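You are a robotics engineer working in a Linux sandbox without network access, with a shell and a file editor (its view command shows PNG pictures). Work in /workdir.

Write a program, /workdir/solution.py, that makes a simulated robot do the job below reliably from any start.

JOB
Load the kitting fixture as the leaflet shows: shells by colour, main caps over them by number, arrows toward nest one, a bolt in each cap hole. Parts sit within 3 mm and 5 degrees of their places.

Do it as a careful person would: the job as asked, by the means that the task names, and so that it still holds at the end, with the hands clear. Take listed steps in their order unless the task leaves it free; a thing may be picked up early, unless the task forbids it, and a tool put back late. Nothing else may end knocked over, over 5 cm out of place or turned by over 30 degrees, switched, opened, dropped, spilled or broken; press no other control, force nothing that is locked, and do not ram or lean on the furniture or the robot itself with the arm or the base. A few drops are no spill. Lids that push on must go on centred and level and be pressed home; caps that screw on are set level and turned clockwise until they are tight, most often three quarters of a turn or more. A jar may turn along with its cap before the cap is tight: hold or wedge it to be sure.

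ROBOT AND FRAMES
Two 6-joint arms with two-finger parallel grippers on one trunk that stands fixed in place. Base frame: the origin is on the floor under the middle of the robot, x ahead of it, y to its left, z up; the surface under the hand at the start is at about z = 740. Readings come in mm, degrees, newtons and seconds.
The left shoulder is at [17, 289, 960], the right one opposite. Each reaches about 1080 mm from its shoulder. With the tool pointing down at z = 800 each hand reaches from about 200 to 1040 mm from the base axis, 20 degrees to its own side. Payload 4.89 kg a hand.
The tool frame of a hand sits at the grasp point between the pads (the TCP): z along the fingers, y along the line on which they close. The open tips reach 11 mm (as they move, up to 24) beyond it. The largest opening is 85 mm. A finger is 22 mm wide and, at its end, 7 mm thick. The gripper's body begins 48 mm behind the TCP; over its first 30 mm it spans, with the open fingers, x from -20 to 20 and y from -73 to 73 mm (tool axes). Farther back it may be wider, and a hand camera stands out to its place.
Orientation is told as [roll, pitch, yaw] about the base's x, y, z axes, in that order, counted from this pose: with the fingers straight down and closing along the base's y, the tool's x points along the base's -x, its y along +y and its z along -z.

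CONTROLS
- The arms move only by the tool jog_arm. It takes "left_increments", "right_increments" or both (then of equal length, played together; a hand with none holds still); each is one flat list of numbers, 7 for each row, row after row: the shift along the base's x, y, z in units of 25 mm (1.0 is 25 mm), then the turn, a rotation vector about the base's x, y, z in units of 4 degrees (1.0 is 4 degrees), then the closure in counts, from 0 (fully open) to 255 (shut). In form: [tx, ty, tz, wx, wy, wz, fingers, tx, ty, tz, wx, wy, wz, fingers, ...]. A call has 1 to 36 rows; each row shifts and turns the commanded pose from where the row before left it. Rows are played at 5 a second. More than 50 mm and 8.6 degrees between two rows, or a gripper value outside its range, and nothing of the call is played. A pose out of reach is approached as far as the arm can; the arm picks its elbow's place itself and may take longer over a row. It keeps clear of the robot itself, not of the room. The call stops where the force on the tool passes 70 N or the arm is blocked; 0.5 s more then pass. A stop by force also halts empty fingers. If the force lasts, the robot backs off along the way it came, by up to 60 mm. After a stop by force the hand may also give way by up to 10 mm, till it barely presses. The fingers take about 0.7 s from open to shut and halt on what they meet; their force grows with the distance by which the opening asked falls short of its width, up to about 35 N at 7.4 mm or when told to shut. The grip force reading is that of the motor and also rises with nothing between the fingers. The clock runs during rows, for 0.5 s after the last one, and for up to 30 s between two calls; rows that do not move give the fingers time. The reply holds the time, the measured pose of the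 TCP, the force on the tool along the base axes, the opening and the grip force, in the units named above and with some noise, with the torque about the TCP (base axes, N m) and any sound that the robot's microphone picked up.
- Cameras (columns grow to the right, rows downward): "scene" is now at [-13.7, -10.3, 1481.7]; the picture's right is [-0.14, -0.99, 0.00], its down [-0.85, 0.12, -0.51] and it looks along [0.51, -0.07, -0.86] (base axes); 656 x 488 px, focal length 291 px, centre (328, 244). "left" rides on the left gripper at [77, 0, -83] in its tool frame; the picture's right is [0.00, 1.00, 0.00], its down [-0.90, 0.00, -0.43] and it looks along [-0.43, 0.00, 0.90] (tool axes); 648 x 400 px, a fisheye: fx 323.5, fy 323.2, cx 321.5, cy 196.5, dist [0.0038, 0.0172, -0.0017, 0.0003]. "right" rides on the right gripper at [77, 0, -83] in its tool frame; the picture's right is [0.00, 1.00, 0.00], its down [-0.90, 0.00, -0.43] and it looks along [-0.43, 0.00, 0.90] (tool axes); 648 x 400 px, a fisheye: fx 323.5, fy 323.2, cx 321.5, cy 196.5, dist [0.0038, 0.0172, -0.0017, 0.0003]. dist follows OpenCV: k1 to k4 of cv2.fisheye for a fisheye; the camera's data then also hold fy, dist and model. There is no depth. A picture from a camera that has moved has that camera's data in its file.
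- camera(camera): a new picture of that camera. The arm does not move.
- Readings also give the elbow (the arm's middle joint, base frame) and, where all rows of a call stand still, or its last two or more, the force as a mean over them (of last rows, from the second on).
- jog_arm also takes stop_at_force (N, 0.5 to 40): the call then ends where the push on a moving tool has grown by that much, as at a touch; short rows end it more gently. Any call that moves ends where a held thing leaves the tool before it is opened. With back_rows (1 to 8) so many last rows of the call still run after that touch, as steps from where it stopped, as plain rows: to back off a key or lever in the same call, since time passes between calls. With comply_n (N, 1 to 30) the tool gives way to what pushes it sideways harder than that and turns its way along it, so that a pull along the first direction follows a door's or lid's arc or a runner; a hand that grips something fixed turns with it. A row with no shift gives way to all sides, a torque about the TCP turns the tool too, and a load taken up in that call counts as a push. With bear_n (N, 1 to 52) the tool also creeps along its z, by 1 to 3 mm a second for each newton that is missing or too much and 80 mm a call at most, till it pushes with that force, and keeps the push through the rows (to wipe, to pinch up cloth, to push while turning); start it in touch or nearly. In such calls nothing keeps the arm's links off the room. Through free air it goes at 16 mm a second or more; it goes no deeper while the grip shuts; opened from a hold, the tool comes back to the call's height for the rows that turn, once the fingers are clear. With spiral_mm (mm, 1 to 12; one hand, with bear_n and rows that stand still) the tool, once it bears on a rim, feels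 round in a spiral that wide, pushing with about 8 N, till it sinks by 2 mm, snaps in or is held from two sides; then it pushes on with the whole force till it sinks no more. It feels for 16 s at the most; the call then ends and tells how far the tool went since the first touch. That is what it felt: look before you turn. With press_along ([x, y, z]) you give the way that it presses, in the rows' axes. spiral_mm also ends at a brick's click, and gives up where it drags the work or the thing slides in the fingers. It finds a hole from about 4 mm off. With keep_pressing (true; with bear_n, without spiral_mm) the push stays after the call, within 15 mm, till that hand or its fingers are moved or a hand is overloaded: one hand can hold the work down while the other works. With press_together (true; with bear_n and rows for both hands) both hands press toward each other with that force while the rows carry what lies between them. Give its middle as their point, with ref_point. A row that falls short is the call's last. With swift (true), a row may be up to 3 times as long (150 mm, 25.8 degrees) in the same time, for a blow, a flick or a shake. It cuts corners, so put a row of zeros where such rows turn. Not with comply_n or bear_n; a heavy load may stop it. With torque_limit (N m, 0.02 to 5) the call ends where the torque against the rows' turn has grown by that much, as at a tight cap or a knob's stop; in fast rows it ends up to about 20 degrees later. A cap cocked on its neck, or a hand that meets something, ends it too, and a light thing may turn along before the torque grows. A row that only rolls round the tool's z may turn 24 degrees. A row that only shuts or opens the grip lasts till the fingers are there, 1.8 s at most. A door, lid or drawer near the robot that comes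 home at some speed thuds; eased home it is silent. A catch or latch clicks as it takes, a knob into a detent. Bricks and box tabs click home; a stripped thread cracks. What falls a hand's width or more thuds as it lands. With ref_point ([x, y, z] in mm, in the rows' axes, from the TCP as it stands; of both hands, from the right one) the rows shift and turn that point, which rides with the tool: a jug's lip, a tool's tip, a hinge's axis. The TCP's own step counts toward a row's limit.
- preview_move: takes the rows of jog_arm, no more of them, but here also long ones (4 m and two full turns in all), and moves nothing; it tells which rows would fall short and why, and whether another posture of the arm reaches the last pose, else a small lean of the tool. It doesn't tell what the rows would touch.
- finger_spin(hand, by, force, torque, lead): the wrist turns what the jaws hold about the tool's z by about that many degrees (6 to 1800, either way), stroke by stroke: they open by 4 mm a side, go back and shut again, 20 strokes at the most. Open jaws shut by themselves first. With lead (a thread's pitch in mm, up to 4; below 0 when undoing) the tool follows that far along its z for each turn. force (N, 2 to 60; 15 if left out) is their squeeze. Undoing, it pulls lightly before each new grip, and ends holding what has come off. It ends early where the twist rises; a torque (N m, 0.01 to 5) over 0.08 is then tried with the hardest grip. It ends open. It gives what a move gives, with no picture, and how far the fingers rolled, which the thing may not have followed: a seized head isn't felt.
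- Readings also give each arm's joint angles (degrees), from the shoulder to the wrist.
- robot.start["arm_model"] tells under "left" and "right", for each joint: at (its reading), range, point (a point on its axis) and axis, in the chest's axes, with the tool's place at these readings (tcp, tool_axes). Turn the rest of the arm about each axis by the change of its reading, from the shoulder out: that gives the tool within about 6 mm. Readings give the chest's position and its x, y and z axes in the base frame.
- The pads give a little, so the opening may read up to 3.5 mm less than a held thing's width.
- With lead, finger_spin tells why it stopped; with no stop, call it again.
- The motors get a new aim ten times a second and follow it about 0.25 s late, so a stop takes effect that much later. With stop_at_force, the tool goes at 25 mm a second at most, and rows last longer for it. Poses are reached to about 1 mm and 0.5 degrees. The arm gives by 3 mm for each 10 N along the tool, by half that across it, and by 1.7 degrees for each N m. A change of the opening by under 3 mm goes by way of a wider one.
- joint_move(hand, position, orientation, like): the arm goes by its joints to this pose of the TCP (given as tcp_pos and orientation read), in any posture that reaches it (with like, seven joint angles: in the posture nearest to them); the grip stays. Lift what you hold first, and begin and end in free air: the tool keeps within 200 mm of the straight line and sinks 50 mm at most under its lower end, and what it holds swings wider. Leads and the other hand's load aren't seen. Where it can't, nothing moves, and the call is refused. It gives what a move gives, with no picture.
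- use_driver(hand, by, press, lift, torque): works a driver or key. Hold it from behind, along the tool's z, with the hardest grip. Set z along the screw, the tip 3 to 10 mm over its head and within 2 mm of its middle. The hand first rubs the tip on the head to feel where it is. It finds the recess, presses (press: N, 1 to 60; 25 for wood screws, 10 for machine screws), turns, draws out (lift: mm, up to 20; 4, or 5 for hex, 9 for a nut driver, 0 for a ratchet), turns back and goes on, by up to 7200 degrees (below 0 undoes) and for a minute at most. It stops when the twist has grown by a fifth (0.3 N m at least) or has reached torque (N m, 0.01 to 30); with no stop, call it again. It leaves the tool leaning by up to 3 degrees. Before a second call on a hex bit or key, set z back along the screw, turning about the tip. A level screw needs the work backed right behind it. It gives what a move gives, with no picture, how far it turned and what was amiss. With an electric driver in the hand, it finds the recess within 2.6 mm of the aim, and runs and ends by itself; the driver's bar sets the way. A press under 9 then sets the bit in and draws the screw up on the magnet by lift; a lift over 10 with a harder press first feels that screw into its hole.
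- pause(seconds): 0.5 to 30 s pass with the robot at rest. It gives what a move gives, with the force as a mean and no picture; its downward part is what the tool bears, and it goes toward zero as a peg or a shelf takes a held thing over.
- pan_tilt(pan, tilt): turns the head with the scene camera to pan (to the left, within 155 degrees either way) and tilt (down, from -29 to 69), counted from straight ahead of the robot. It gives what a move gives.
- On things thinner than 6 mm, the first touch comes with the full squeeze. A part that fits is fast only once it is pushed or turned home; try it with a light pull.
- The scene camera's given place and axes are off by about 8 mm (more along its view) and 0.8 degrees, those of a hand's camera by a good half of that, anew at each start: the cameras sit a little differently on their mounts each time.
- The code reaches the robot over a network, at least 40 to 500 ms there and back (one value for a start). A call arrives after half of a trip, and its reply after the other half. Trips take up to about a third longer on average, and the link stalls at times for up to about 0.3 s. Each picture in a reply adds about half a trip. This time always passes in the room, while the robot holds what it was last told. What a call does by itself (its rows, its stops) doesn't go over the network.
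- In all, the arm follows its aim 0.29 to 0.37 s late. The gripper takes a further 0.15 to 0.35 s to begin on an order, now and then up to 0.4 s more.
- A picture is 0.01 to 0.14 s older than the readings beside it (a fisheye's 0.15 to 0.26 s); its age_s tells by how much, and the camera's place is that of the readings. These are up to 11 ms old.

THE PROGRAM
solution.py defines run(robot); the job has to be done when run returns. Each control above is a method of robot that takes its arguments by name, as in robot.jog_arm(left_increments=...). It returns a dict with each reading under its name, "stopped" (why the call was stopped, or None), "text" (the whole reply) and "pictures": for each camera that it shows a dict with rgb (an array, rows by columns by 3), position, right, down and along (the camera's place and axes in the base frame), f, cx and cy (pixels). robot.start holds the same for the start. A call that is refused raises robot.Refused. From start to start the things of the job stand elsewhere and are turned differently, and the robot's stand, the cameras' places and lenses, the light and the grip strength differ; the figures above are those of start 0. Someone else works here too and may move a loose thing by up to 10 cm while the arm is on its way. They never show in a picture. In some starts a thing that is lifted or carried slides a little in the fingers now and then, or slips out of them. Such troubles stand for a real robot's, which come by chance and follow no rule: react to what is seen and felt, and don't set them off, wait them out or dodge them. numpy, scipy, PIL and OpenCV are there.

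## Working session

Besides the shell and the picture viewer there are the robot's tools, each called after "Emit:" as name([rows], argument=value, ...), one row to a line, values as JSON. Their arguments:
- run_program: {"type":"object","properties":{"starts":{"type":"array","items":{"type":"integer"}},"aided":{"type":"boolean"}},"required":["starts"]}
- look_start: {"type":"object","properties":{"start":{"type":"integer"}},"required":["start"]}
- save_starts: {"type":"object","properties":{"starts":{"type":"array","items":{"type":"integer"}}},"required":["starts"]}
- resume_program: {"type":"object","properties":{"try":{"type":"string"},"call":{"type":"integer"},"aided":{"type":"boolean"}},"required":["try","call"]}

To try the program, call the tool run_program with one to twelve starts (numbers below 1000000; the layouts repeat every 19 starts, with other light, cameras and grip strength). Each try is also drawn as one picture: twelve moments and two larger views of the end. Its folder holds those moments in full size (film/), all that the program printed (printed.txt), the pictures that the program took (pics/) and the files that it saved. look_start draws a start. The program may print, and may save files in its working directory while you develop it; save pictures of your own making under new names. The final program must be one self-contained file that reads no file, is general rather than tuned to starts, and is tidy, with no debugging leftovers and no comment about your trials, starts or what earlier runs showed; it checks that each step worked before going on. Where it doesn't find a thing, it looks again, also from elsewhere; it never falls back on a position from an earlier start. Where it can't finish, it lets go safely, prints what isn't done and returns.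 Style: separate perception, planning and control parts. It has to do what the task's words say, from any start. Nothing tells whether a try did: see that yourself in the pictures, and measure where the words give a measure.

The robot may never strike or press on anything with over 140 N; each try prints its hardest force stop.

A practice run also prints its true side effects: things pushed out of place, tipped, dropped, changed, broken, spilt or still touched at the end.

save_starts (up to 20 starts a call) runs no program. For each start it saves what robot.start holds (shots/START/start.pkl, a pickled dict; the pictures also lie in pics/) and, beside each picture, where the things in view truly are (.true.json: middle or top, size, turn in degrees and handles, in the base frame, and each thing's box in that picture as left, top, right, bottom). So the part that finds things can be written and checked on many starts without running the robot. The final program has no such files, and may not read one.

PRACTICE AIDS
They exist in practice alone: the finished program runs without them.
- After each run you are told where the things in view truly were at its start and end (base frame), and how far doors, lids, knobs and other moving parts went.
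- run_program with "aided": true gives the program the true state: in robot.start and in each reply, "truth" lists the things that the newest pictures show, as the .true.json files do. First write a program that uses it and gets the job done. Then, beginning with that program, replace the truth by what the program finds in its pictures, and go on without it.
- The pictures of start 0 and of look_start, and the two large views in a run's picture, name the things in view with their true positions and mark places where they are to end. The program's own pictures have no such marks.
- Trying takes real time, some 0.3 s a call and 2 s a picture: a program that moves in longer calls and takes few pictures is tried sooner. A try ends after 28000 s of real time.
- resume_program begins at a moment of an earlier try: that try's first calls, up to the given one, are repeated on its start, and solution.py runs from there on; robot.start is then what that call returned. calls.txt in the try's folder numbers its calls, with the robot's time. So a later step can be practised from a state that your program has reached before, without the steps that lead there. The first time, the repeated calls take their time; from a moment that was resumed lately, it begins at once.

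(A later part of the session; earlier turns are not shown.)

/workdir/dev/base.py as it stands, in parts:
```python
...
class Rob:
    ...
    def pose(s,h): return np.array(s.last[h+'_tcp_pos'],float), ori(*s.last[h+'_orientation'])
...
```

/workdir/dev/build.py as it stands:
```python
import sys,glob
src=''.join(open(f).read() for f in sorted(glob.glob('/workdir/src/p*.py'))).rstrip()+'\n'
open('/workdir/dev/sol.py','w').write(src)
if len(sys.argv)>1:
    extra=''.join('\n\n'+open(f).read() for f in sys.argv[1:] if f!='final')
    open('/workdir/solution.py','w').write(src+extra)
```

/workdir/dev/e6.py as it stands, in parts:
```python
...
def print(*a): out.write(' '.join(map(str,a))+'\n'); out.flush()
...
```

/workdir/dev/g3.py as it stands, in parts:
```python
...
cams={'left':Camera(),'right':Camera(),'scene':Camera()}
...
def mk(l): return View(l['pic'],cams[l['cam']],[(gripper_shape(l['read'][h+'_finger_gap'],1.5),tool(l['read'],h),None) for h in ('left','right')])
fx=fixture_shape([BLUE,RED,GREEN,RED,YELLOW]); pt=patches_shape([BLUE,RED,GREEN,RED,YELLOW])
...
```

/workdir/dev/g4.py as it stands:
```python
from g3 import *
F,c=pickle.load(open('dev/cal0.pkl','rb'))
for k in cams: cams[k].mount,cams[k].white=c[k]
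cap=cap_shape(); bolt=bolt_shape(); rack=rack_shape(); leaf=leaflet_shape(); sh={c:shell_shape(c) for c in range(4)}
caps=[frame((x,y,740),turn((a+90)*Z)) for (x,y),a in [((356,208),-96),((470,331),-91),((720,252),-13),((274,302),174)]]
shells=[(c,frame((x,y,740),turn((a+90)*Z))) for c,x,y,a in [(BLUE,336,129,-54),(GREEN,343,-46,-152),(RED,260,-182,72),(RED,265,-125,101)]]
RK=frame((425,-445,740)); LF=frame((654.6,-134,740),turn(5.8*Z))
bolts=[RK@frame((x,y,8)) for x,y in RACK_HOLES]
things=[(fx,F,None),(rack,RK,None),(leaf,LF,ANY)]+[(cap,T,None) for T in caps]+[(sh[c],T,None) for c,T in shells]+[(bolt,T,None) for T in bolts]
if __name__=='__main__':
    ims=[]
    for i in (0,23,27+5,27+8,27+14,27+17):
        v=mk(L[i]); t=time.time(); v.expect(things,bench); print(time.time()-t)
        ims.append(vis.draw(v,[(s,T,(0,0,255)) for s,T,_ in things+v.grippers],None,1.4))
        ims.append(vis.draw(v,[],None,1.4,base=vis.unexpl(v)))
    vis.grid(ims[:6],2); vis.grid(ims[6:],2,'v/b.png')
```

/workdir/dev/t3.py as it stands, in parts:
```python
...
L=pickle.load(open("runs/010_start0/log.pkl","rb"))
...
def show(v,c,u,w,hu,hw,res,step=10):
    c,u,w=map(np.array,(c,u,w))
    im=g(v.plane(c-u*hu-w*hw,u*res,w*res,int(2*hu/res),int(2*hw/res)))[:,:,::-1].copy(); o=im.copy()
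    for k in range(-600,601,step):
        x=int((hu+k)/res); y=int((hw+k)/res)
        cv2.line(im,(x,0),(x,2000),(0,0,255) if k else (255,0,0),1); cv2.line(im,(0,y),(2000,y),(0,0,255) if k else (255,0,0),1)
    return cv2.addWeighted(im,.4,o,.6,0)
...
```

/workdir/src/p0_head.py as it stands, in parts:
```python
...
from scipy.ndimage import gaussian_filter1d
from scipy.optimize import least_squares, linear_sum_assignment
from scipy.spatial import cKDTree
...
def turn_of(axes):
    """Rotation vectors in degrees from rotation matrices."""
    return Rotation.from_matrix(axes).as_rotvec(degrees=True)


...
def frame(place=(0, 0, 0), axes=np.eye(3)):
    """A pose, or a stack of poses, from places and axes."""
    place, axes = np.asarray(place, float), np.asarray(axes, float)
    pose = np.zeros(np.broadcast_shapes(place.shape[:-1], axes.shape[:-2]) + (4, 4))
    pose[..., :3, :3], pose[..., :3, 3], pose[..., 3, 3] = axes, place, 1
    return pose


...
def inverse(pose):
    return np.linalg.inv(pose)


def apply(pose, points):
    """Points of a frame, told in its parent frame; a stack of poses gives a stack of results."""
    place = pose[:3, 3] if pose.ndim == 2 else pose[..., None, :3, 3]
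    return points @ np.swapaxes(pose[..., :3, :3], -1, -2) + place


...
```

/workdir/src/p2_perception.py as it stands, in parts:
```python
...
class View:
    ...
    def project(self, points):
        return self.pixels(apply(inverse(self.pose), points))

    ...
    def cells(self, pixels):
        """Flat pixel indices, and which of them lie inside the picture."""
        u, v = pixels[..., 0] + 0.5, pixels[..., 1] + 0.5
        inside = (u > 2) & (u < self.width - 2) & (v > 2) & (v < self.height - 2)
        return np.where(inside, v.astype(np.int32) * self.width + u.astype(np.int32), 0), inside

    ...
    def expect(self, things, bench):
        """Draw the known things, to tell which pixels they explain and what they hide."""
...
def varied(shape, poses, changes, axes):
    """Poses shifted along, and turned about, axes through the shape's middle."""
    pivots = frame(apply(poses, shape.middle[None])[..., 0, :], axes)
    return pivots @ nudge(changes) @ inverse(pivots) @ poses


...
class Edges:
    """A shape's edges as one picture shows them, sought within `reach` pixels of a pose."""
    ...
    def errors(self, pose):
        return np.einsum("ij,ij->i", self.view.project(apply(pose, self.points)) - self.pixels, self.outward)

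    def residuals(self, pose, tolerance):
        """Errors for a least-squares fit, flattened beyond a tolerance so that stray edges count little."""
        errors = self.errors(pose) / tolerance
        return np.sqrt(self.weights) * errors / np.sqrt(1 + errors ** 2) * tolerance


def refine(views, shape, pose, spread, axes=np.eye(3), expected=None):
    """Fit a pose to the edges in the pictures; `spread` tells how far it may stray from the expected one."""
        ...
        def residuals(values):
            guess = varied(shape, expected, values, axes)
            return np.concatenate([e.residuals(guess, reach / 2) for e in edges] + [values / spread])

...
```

View /workdir/v/a.png

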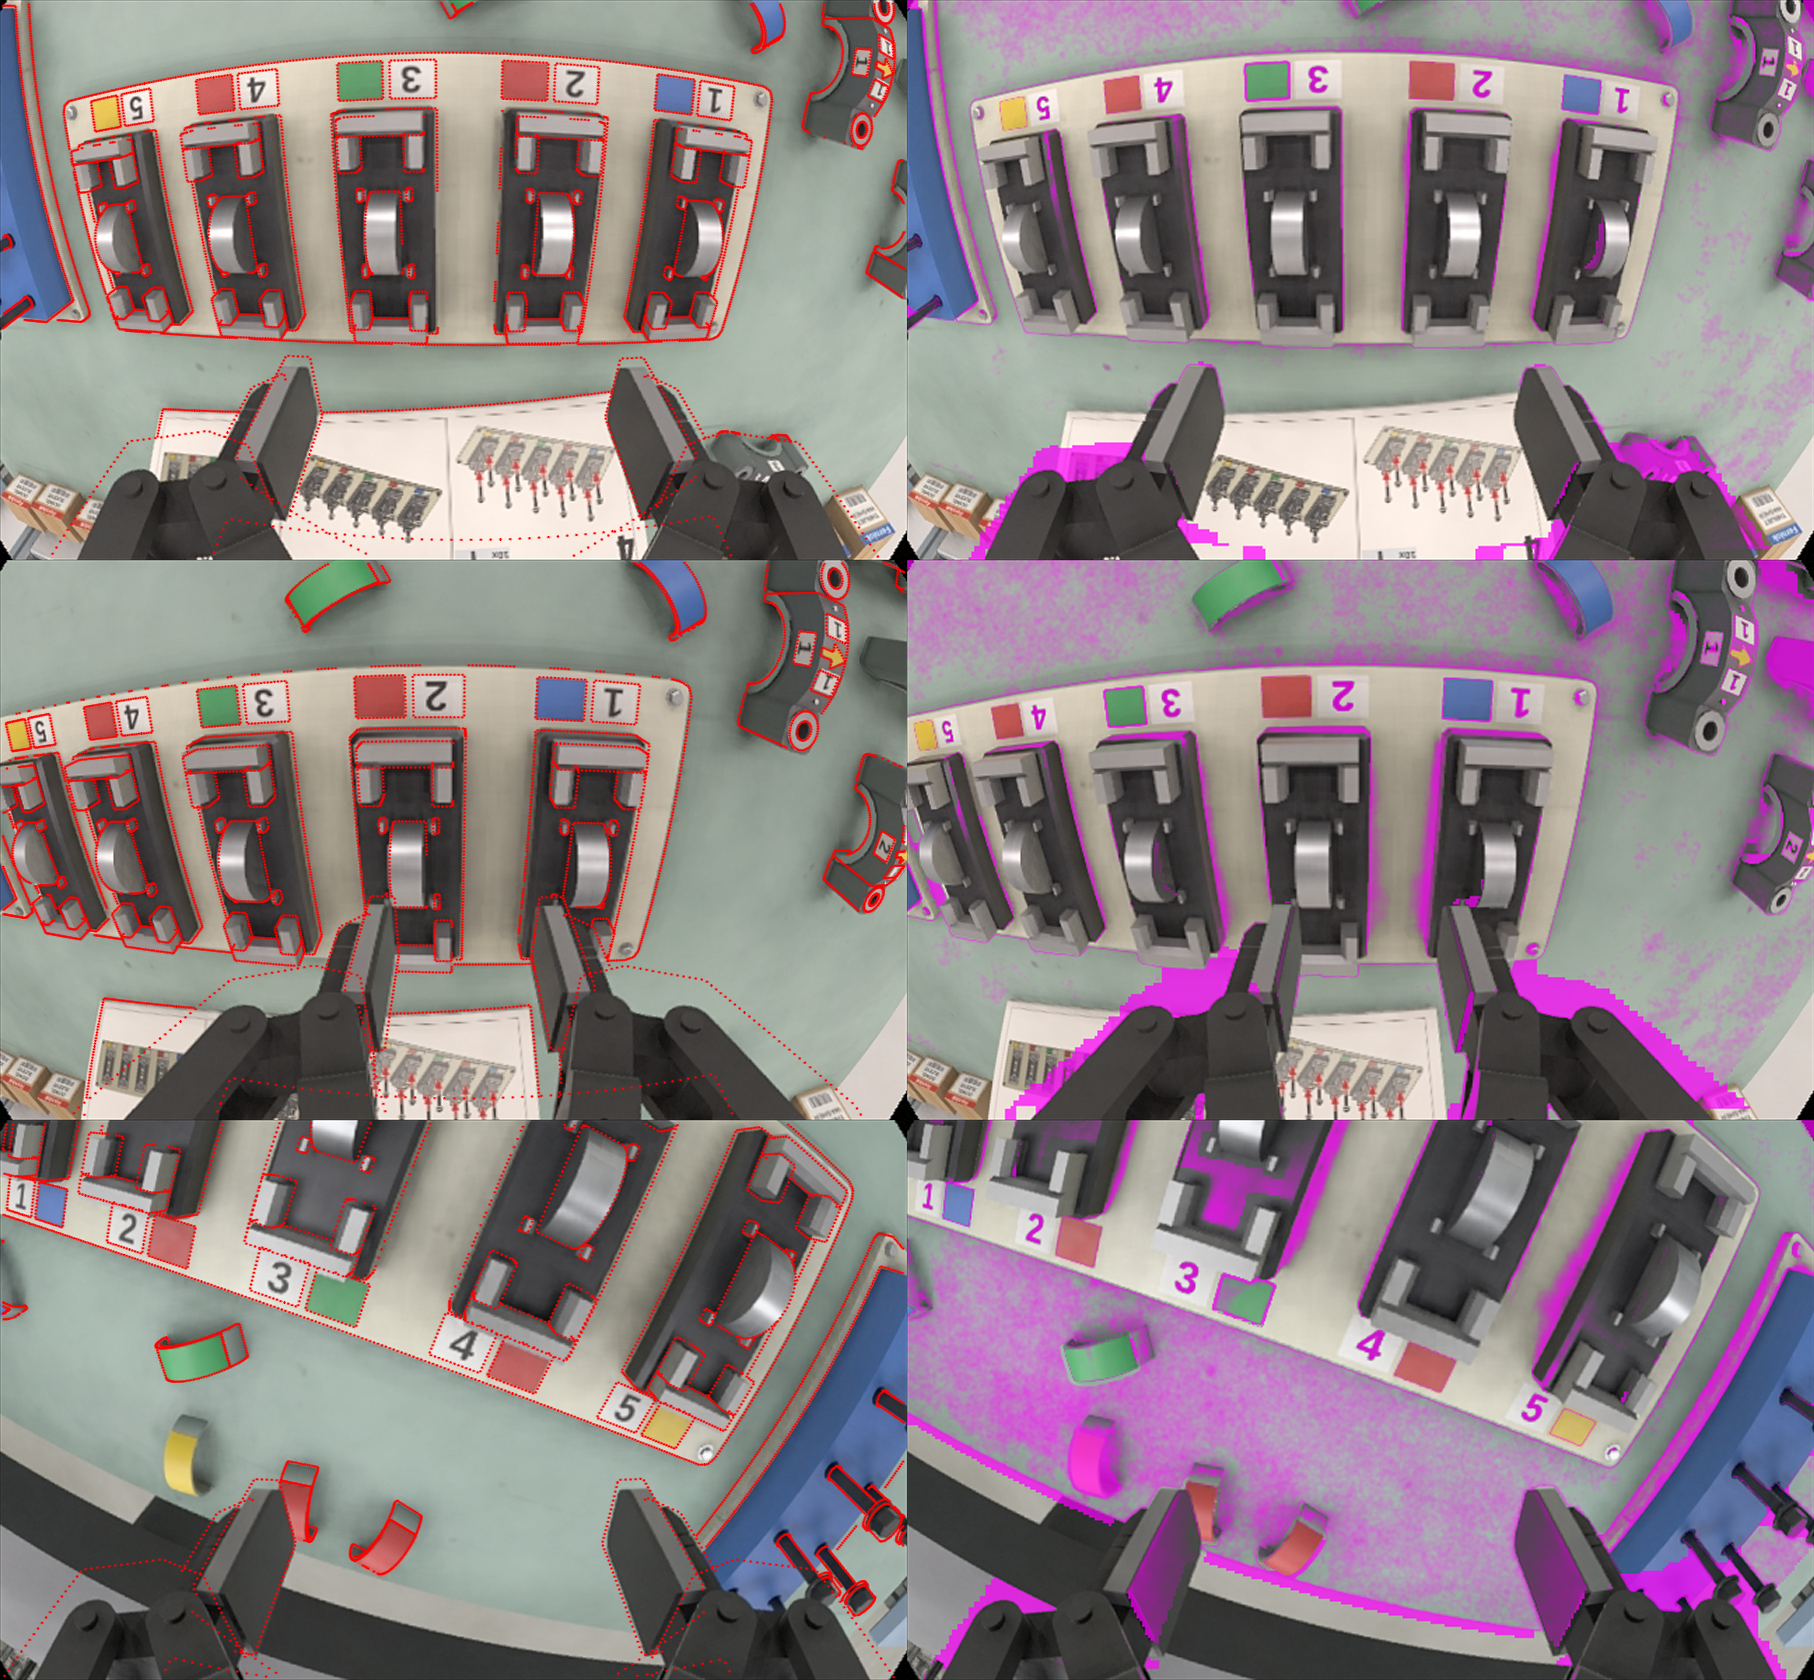

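View /workdir/v/b.png

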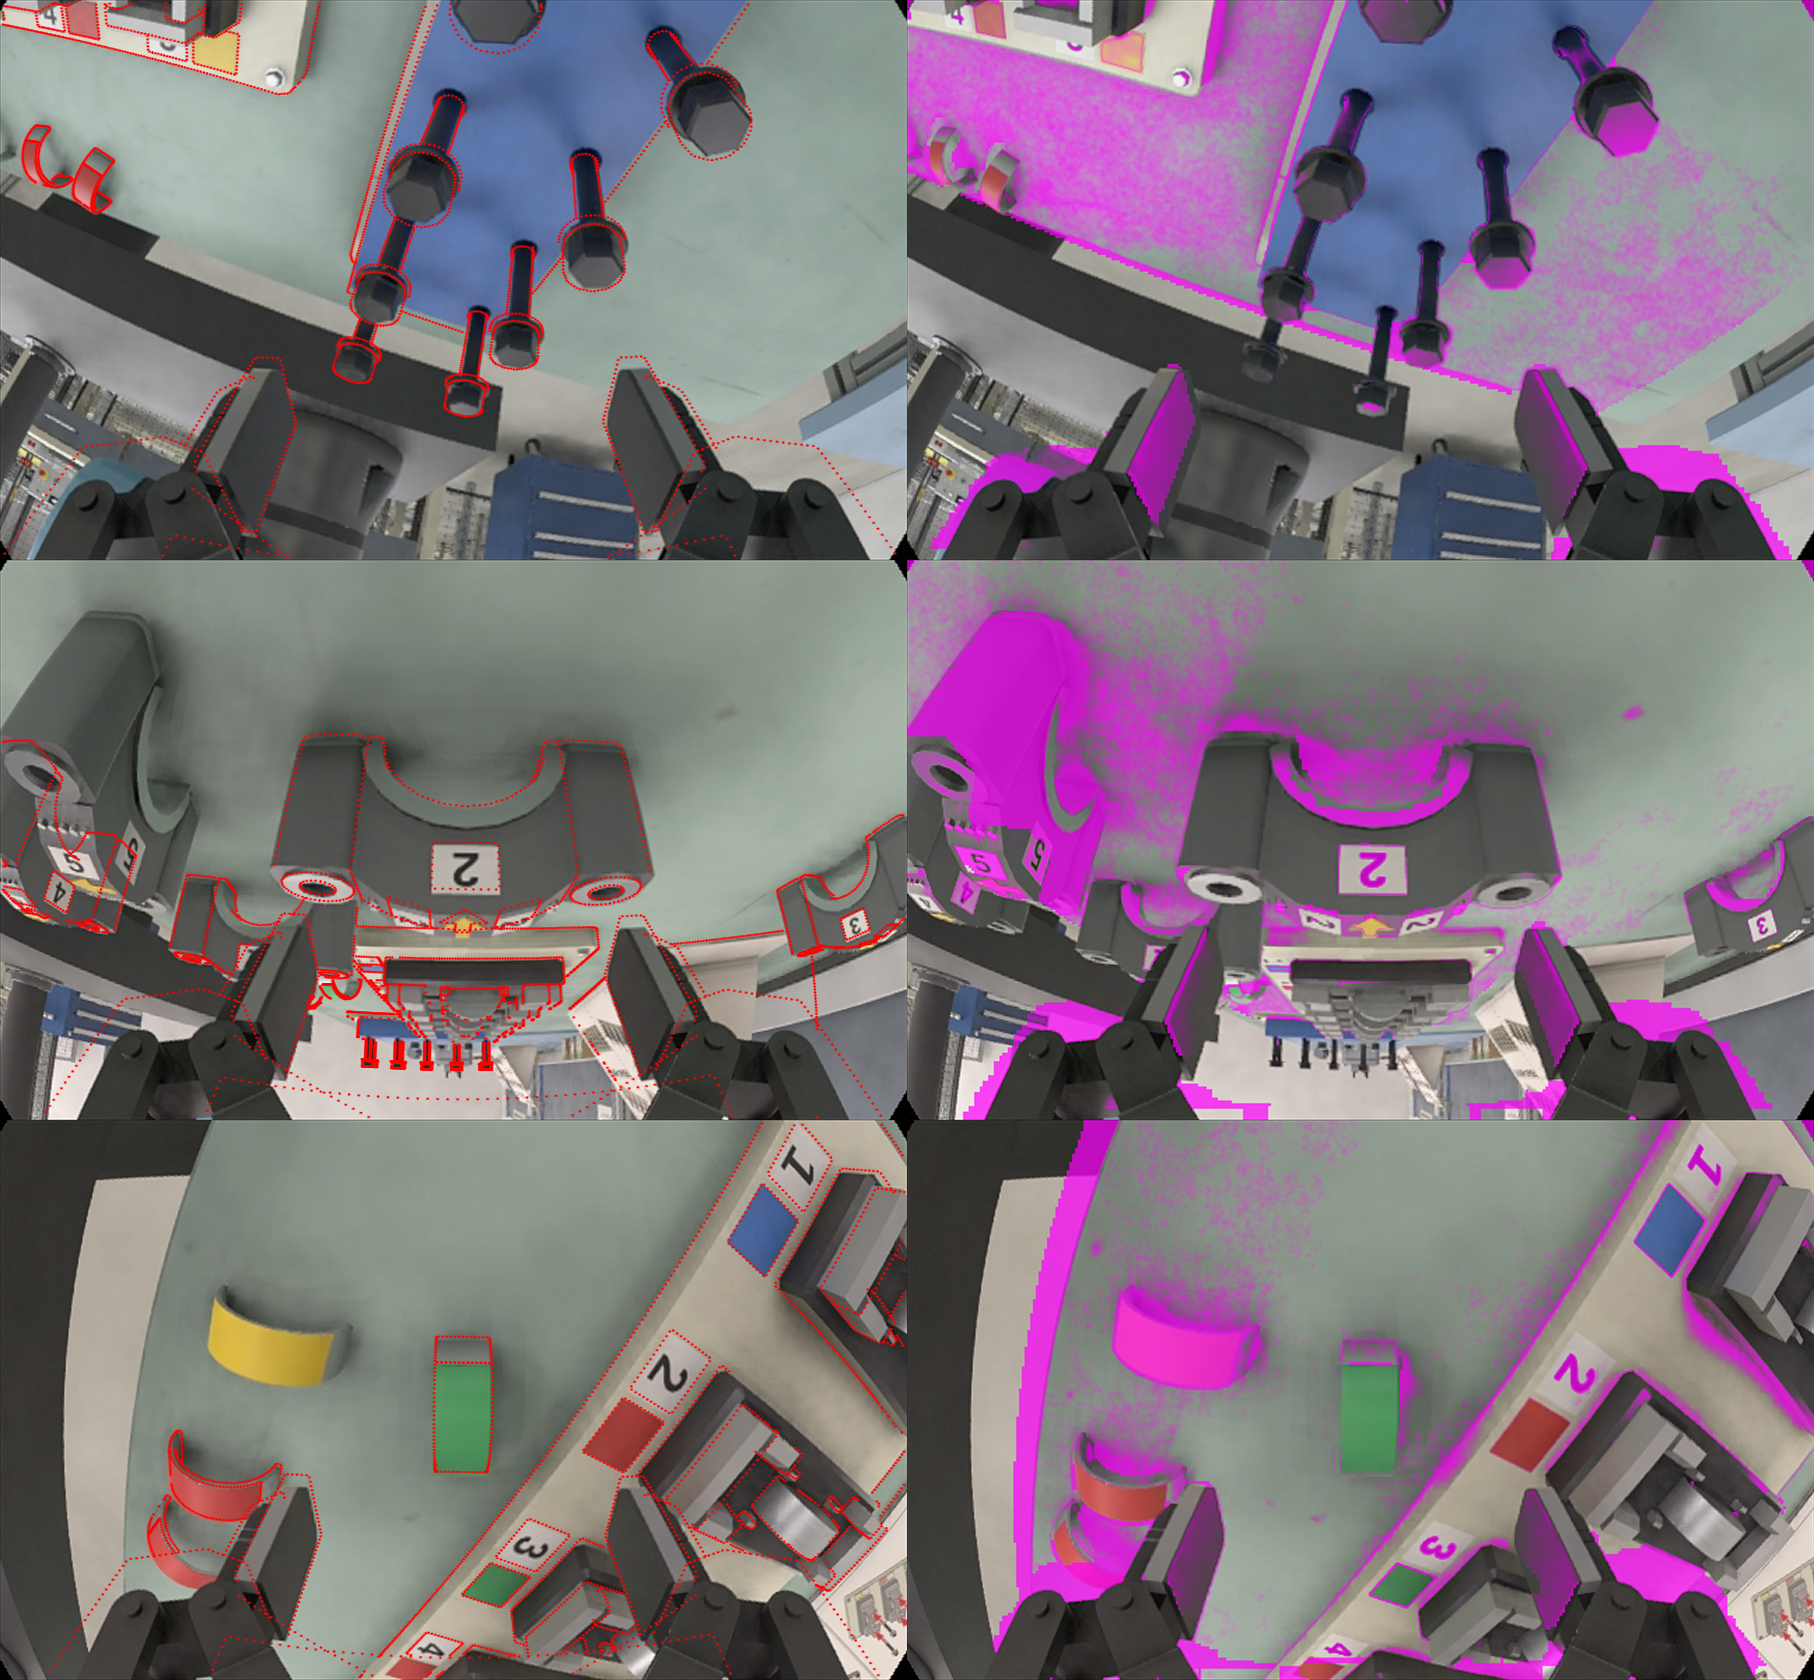

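```bash
cd /workdir && cat > dev/g5.py <<'E'
from g4 import *
import copy
V=[mk(l) for l in L[:27+20] if l['cam']!='scene']+[mk(L[i]) for i in range(55,59)]
def only(shape,mask):
    s=copy.copy(shape)
    for k in ('edge_points','edge_ways','edge_normals','edge_beyond','edge_lengths','edge_looks'): setattr(s,k,getattr(shape,k)[mask])
    return s
def near(T,d): return [v for v in V if np.linalg.norm(v.pose[:3,3]-T[:3,3])<d and v.cells(v.project(T[:3,3]+20*Z))[1]]
def fit(name,shape,T,d,groups,spread=(3,3,3,.01,.01,3)):
    vs=near(T,d)
    for v in vs: v.expect([t for t in things if t[1] is not T],bench)
    T1=refine(vs,shape,T,np.array(spread,float)); print(name,len(vs),T1[:3,3],turn_of(T1[:3,:3]))
    for g,m in groups.items():
        s=only(shape,m); T2=refine(vs,s,T1,np.array([3,3,3,.01,.01,.01]))
        es=[Edges(v,s,T2,2) for v in vs]; es=[e for e in es if len(e.points)]
        mm=np.concatenate([-e.errors(T2)*np.linalg.norm(e.view.pose[:3,3]-apply(T2,e.points),axis=1)/323 for e in es]); w=np.concatenate([e.weights for e in es])
        print('   ',g,(inverse(T1)@T2)[:3,3],'grow %.2f'%np.median(mm[w>.3*w.max()]),'n',round(w.sum()))
p,l=cap.edge_points,cap.edge_looks
G={'arrow':l==YELLOW,'lab+':(l==WHITE)&(p[:,2]>53)&(p[:,0]>0),'lab-':(l==WHITE)&(p[:,2]>53)&(p[:,0]<0),'side+':(l==WHITE)&(p[:,1]>10),'hole+':(l==BLACK)&(p[:,0]>0),'hole-':(l==BLACK)&(p[:,0]<0),'ring+':(l==METAL)&(p[:,0]>0),'ring-':(l==METAL)&(p[:,0]<0),'body':l==GREY}
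fit('cap',cap,caps[1],260,G); fit('cap',cap,caps[0],260,G)
s=sh[GREEN]; p,l=s.edge_points,s.edge_looks
fit('shell',s,shells[1][1],280,{'band':l==GREEN,'end+':(l==GREEN)&(p[:,0]>22),'end-':(l==GREEN)&(p[:,0]<-22),'metal':l==METAL})
p=bolt.edge_points
for k in (2,3,7): fit('bolt',bolt,bolts[k],290,{'shank':p[:,2]<79,'flange':(p[:,2]>79.9)&(p[:,2]<82.6),'head':p[:,2]>83})
p,l=rack.edge_points,rack.edge_looks
fit('rack',rack,RK,400,{'top':(l==BLUE)&(p[:,2]>45),'foot':l==BEIGE})
p,l=fx.edge_points,fx.edge_looks
fit('fix',fx,F,330,{'patch':l<TINTED,'plate':(l==BEIGE)&(p[:,2]>13),'base':(l==BLACK),'saddle':(l==METAL)&(abs(p[:,0])<25)&(abs((p[:,1]+46.5)%93-46.5)<9),'guide':(l==METAL)&(abs(p[:,0])>37)&(p[:,2]>47)})
import t3
from cam import View as V0
l=L[60]; v=V0(l['pic'],cams['left'].mount); p=np.array(l['read']['right_tcp_pos']); print(p,l['read']['right_finger_gap'])
a=t3.show(v,p+[0,0,-60],[0,0,-1],[1,0,0],70,22,.1)
cv2.imwrite('v/a.png',a)
for i in range(0,47,3):
    v=mk(L[i]); m=v.suits[BENCH]>.2; print(i,L[i]['cam'],np.median(v.rgb[m],0),np.median(v.rgb[370:390,120:150].reshape(-1,3),0))
E
python dev/g5.py
```

```text
cap 4 [470. 331. 740.] [ 0.  0. -1.]
    arrow [ 0. -0. -0.] grow -0.23 n 74
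    lab+ [-0.  0. -0.] grow -0.30 n 74
    lab- [0. 0. 0.] grow -0.50 n 41
    side+ [ 0. -0.  0.] grow -0.08 n 40
    hole+ [ 0. -0.  0.] grow 0.13 n 68
    hole- [-0. -0.  0.] grow 0.13 n 50
    ring+ [0. 0. 0.] grow 0.09 n 113
    ring- [ 0. -0.  0.] grow 0.18 n 101
    body [0. 0. 0.] grow 0.16 n 197
cap 0 [356. 208. 740.] [ 0.  0. -6.]Traceback (most recent call last):
  File "/workdir/dev/g5.py", line 20, in <module>
    fit('cap',cap,caps[1],260,G); fit('cap',cap,caps[0],260,G)
                                  ~~~^^^^^^^^^^^^^^^^^^^^^^^^^
  File "/workdir/dev/g5.py", line 16, in fit
    mm=np.concatenate([-e.errors(T2)*np.linalg.norm(e.view.pose[:3,3]-apply(T2,e.points),axis=1)/323 for e in es]); w=np.concatenate([e.weights for e in es])
ValueError: need at least one array to concatenate
```

```bash
cd /workdir && python - <<'E'
s=open('src/p2_perception.py').read()
a=s.index('    def residuals(self, pose, tolerance):')
s=s[:a].rstrip()+'''


def fit_edges(errors_of, values, spread, weights, tolerance):
    """Gauss-Newton steps toward the values that make edge errors small and stray little from zero
    for their `spread`. Edges that stay much farther off than `tolerance` count little."""
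    for _ in range(4):
        errors = errors_of(values)
        slopes = np.array([errors_of(values + 0.01 * step) - errors for step in np.eye(len(values))]) / 0.01
        trust = weights / (1 + (errors / tolerance) ** 2) ** 2
        stiffness = np.diag(np.maximum(spread, 0.01) ** -2.0)
        values = values - np.linalg.solve((slopes * trust) @ slopes.T + stiffness,
                                          (slopes * trust) @ errors + stiffness @ values)
    return values


def refine(views, shape, pose, spread, axes=np.eye(3), expected=None):
    """Fit a pose to the edges in the pictures; `spread` tells how far it may stray from the expected one."""
    expected = pose if expected is None else expected
    pivot = frame(apply(expected, shape.middle), axes)
    step = inverse(pivot) @ pose @ inverse(expected) @ pivot
    change = np.r_[step[:3, 3], turn_of(step[:3, :3])]
    for reach in (4, 3, 2):
        edges = [Edges(view, shape, varied(shape, expected, change, axes), reach) for view in views]

        def errors_of(values):
            guess = varied(shape, expected, values, axes)
            return np.concatenate([e.errors(guess) for e in edges])

        change = fit_edges(errors_of, change, spread, np.concatenate([e.weights for e in edges]), 0.7 * reach)
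    return varied(shape, expected, change, axes)


'''
open('src/p2_perception.py','w').write(s)
s=open('src/p0_head.py').read().replace('least_squares, ','');open('src/p0_head.py','w').write(s)
s=open('dev/g5.py').read().replace("fit('cap',cap,caps[0],260,G)","").replace("if len(e.points)]\n","if len(e.points)]\n        if not es: continue\n");open('dev/g5.py','w').write(s)
E
python dev/build.py; python dev/g5.py
```

```text
cap 4 [470.19 330.78 740.68] [-0.   -0.   -0.87]
    arrow [-0.07 -0.24  1.03] grow -0.19 n 105
    lab+ [-0.98 -0.78  1.65] grow -0.05 n 81
    lab- [1.04 0.57 1.49] grow 0.02 n 78
    side+ [-0.14  0.38  0.69] grow 0.06 n 63
    hole+ [ 0.21 -0.02 -0.21] grow 0.15 n 69
    hole- [-0.17  0.03 -0.2 ] grow 0.12 n 50
    ring+ [ 0.19  0.03 -0.14] grow 0.14 n 115
    ring- [-0.18 -0.   -0.14] grow 0.14 n 101
    body [0.78 0.42 0.68] grow 0.05 n 199
shell 28 [343.4  -46.98 741.1 ] [  0.     0.   -61.89]
    band [-0.04  0.01 -0.05] grow 0.20 n 1219
    end+ [ 0.07  0.06 -0.46] grow 0.01 n 192
    end- [-0.34  0.   -0.4 ] grow 0.02 n 126
    metal [ 0.05 -0.03  0.13] grow -0.16 n 1040
bolt 6 [ 425.15 -417.42  747.71] [ 0.   -0.    0.44]
    shank [ 0.06  0.14 -0.05] grow -0.27 n 69
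    flange [0.29 0.17 1.74] grow -0.09 n 92
    head [ 0.45 -0.12 -1.68] grow 0.11 n 91
bolt 4 [ 480.28 -417.54  745.56] [-0.   -0.   -1.32]
    shank [0.38 0.22 0.  ] grow -0.16 n 40
    flange [ 1.45  0.3  -1.39] grow 0.08 n 55
    head [-0.64  0.14  0.74] grow 0.21 n 64
bolt 6 [ 425.32 -472.52  746.97] [-0.   -0.    1.33]
    shank [-0.09 -0.75  0.03] grow -0.16 n 60
    flange [ 0.03 -0.46  2.26] grow -0.06 n 104
    head [0.01 0.26 0.14] grow 0.05 n 111
rack 11 [ 423.92 -445.39  741.02] [ 0.01  0.   -0.02]
    top [ 1.66  0.23 -4.16] grow -0.04 n 838
    foot [1.58 0.23 0.84] grow -0.12 n 510
fix 32 [ 485.22 -100.54  740.96] [-0.04  0.05  0.02]
    patch [0.02 0.54 0.07] grow -0.05 n 3484
    plate [-0.49  0.09 -0.94] grow -0.07 n 3998
    base [-0.11 -0.09 -1.76] grow -0.26 n 9718
    saddle [ 0.04 -0.03  0.16] grow -0.14 n 3249
    guide [-1.51  0.1  -0.8 ] grow -0.18 n 4451
[420.3 -99.6 980.4] 14.8
0 left [132. 147. 132.] [34. 31. 30.]
3 left [118. 132. 118.] [31. 28. 27.]
6 left [139. 153. 139.] [36. 33. 32.]
9 left [126. 139. 124.] [34. 32. 31.]
12 left [134. 147. 133.] [63. 59. 58.]
15 left [137. 150. 136.] [64. 59. 59.]
18 left [125. 138. 124.] [35. 32. 31.]
21 left [120. 133. 119.] [24. 22. 21.]
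24 scene [104. 130. 132.] [31. 31. 32.]
27 right [131. 152. 141.] [32. 32. 31.]
30 right [127. 147. 137.] [27. 28. 27.]
33 right [134. 153. 143.] [32. 32. 30.]
36 right [124. 143. 134.] [28. 29. 27.]
39 left [125. 140. 125.] [26. 24. 23.]
42 left [106. 118. 106.] [25. 23. 22.]
45 left [112. 125. 112.] [30. 28. 27.]
```

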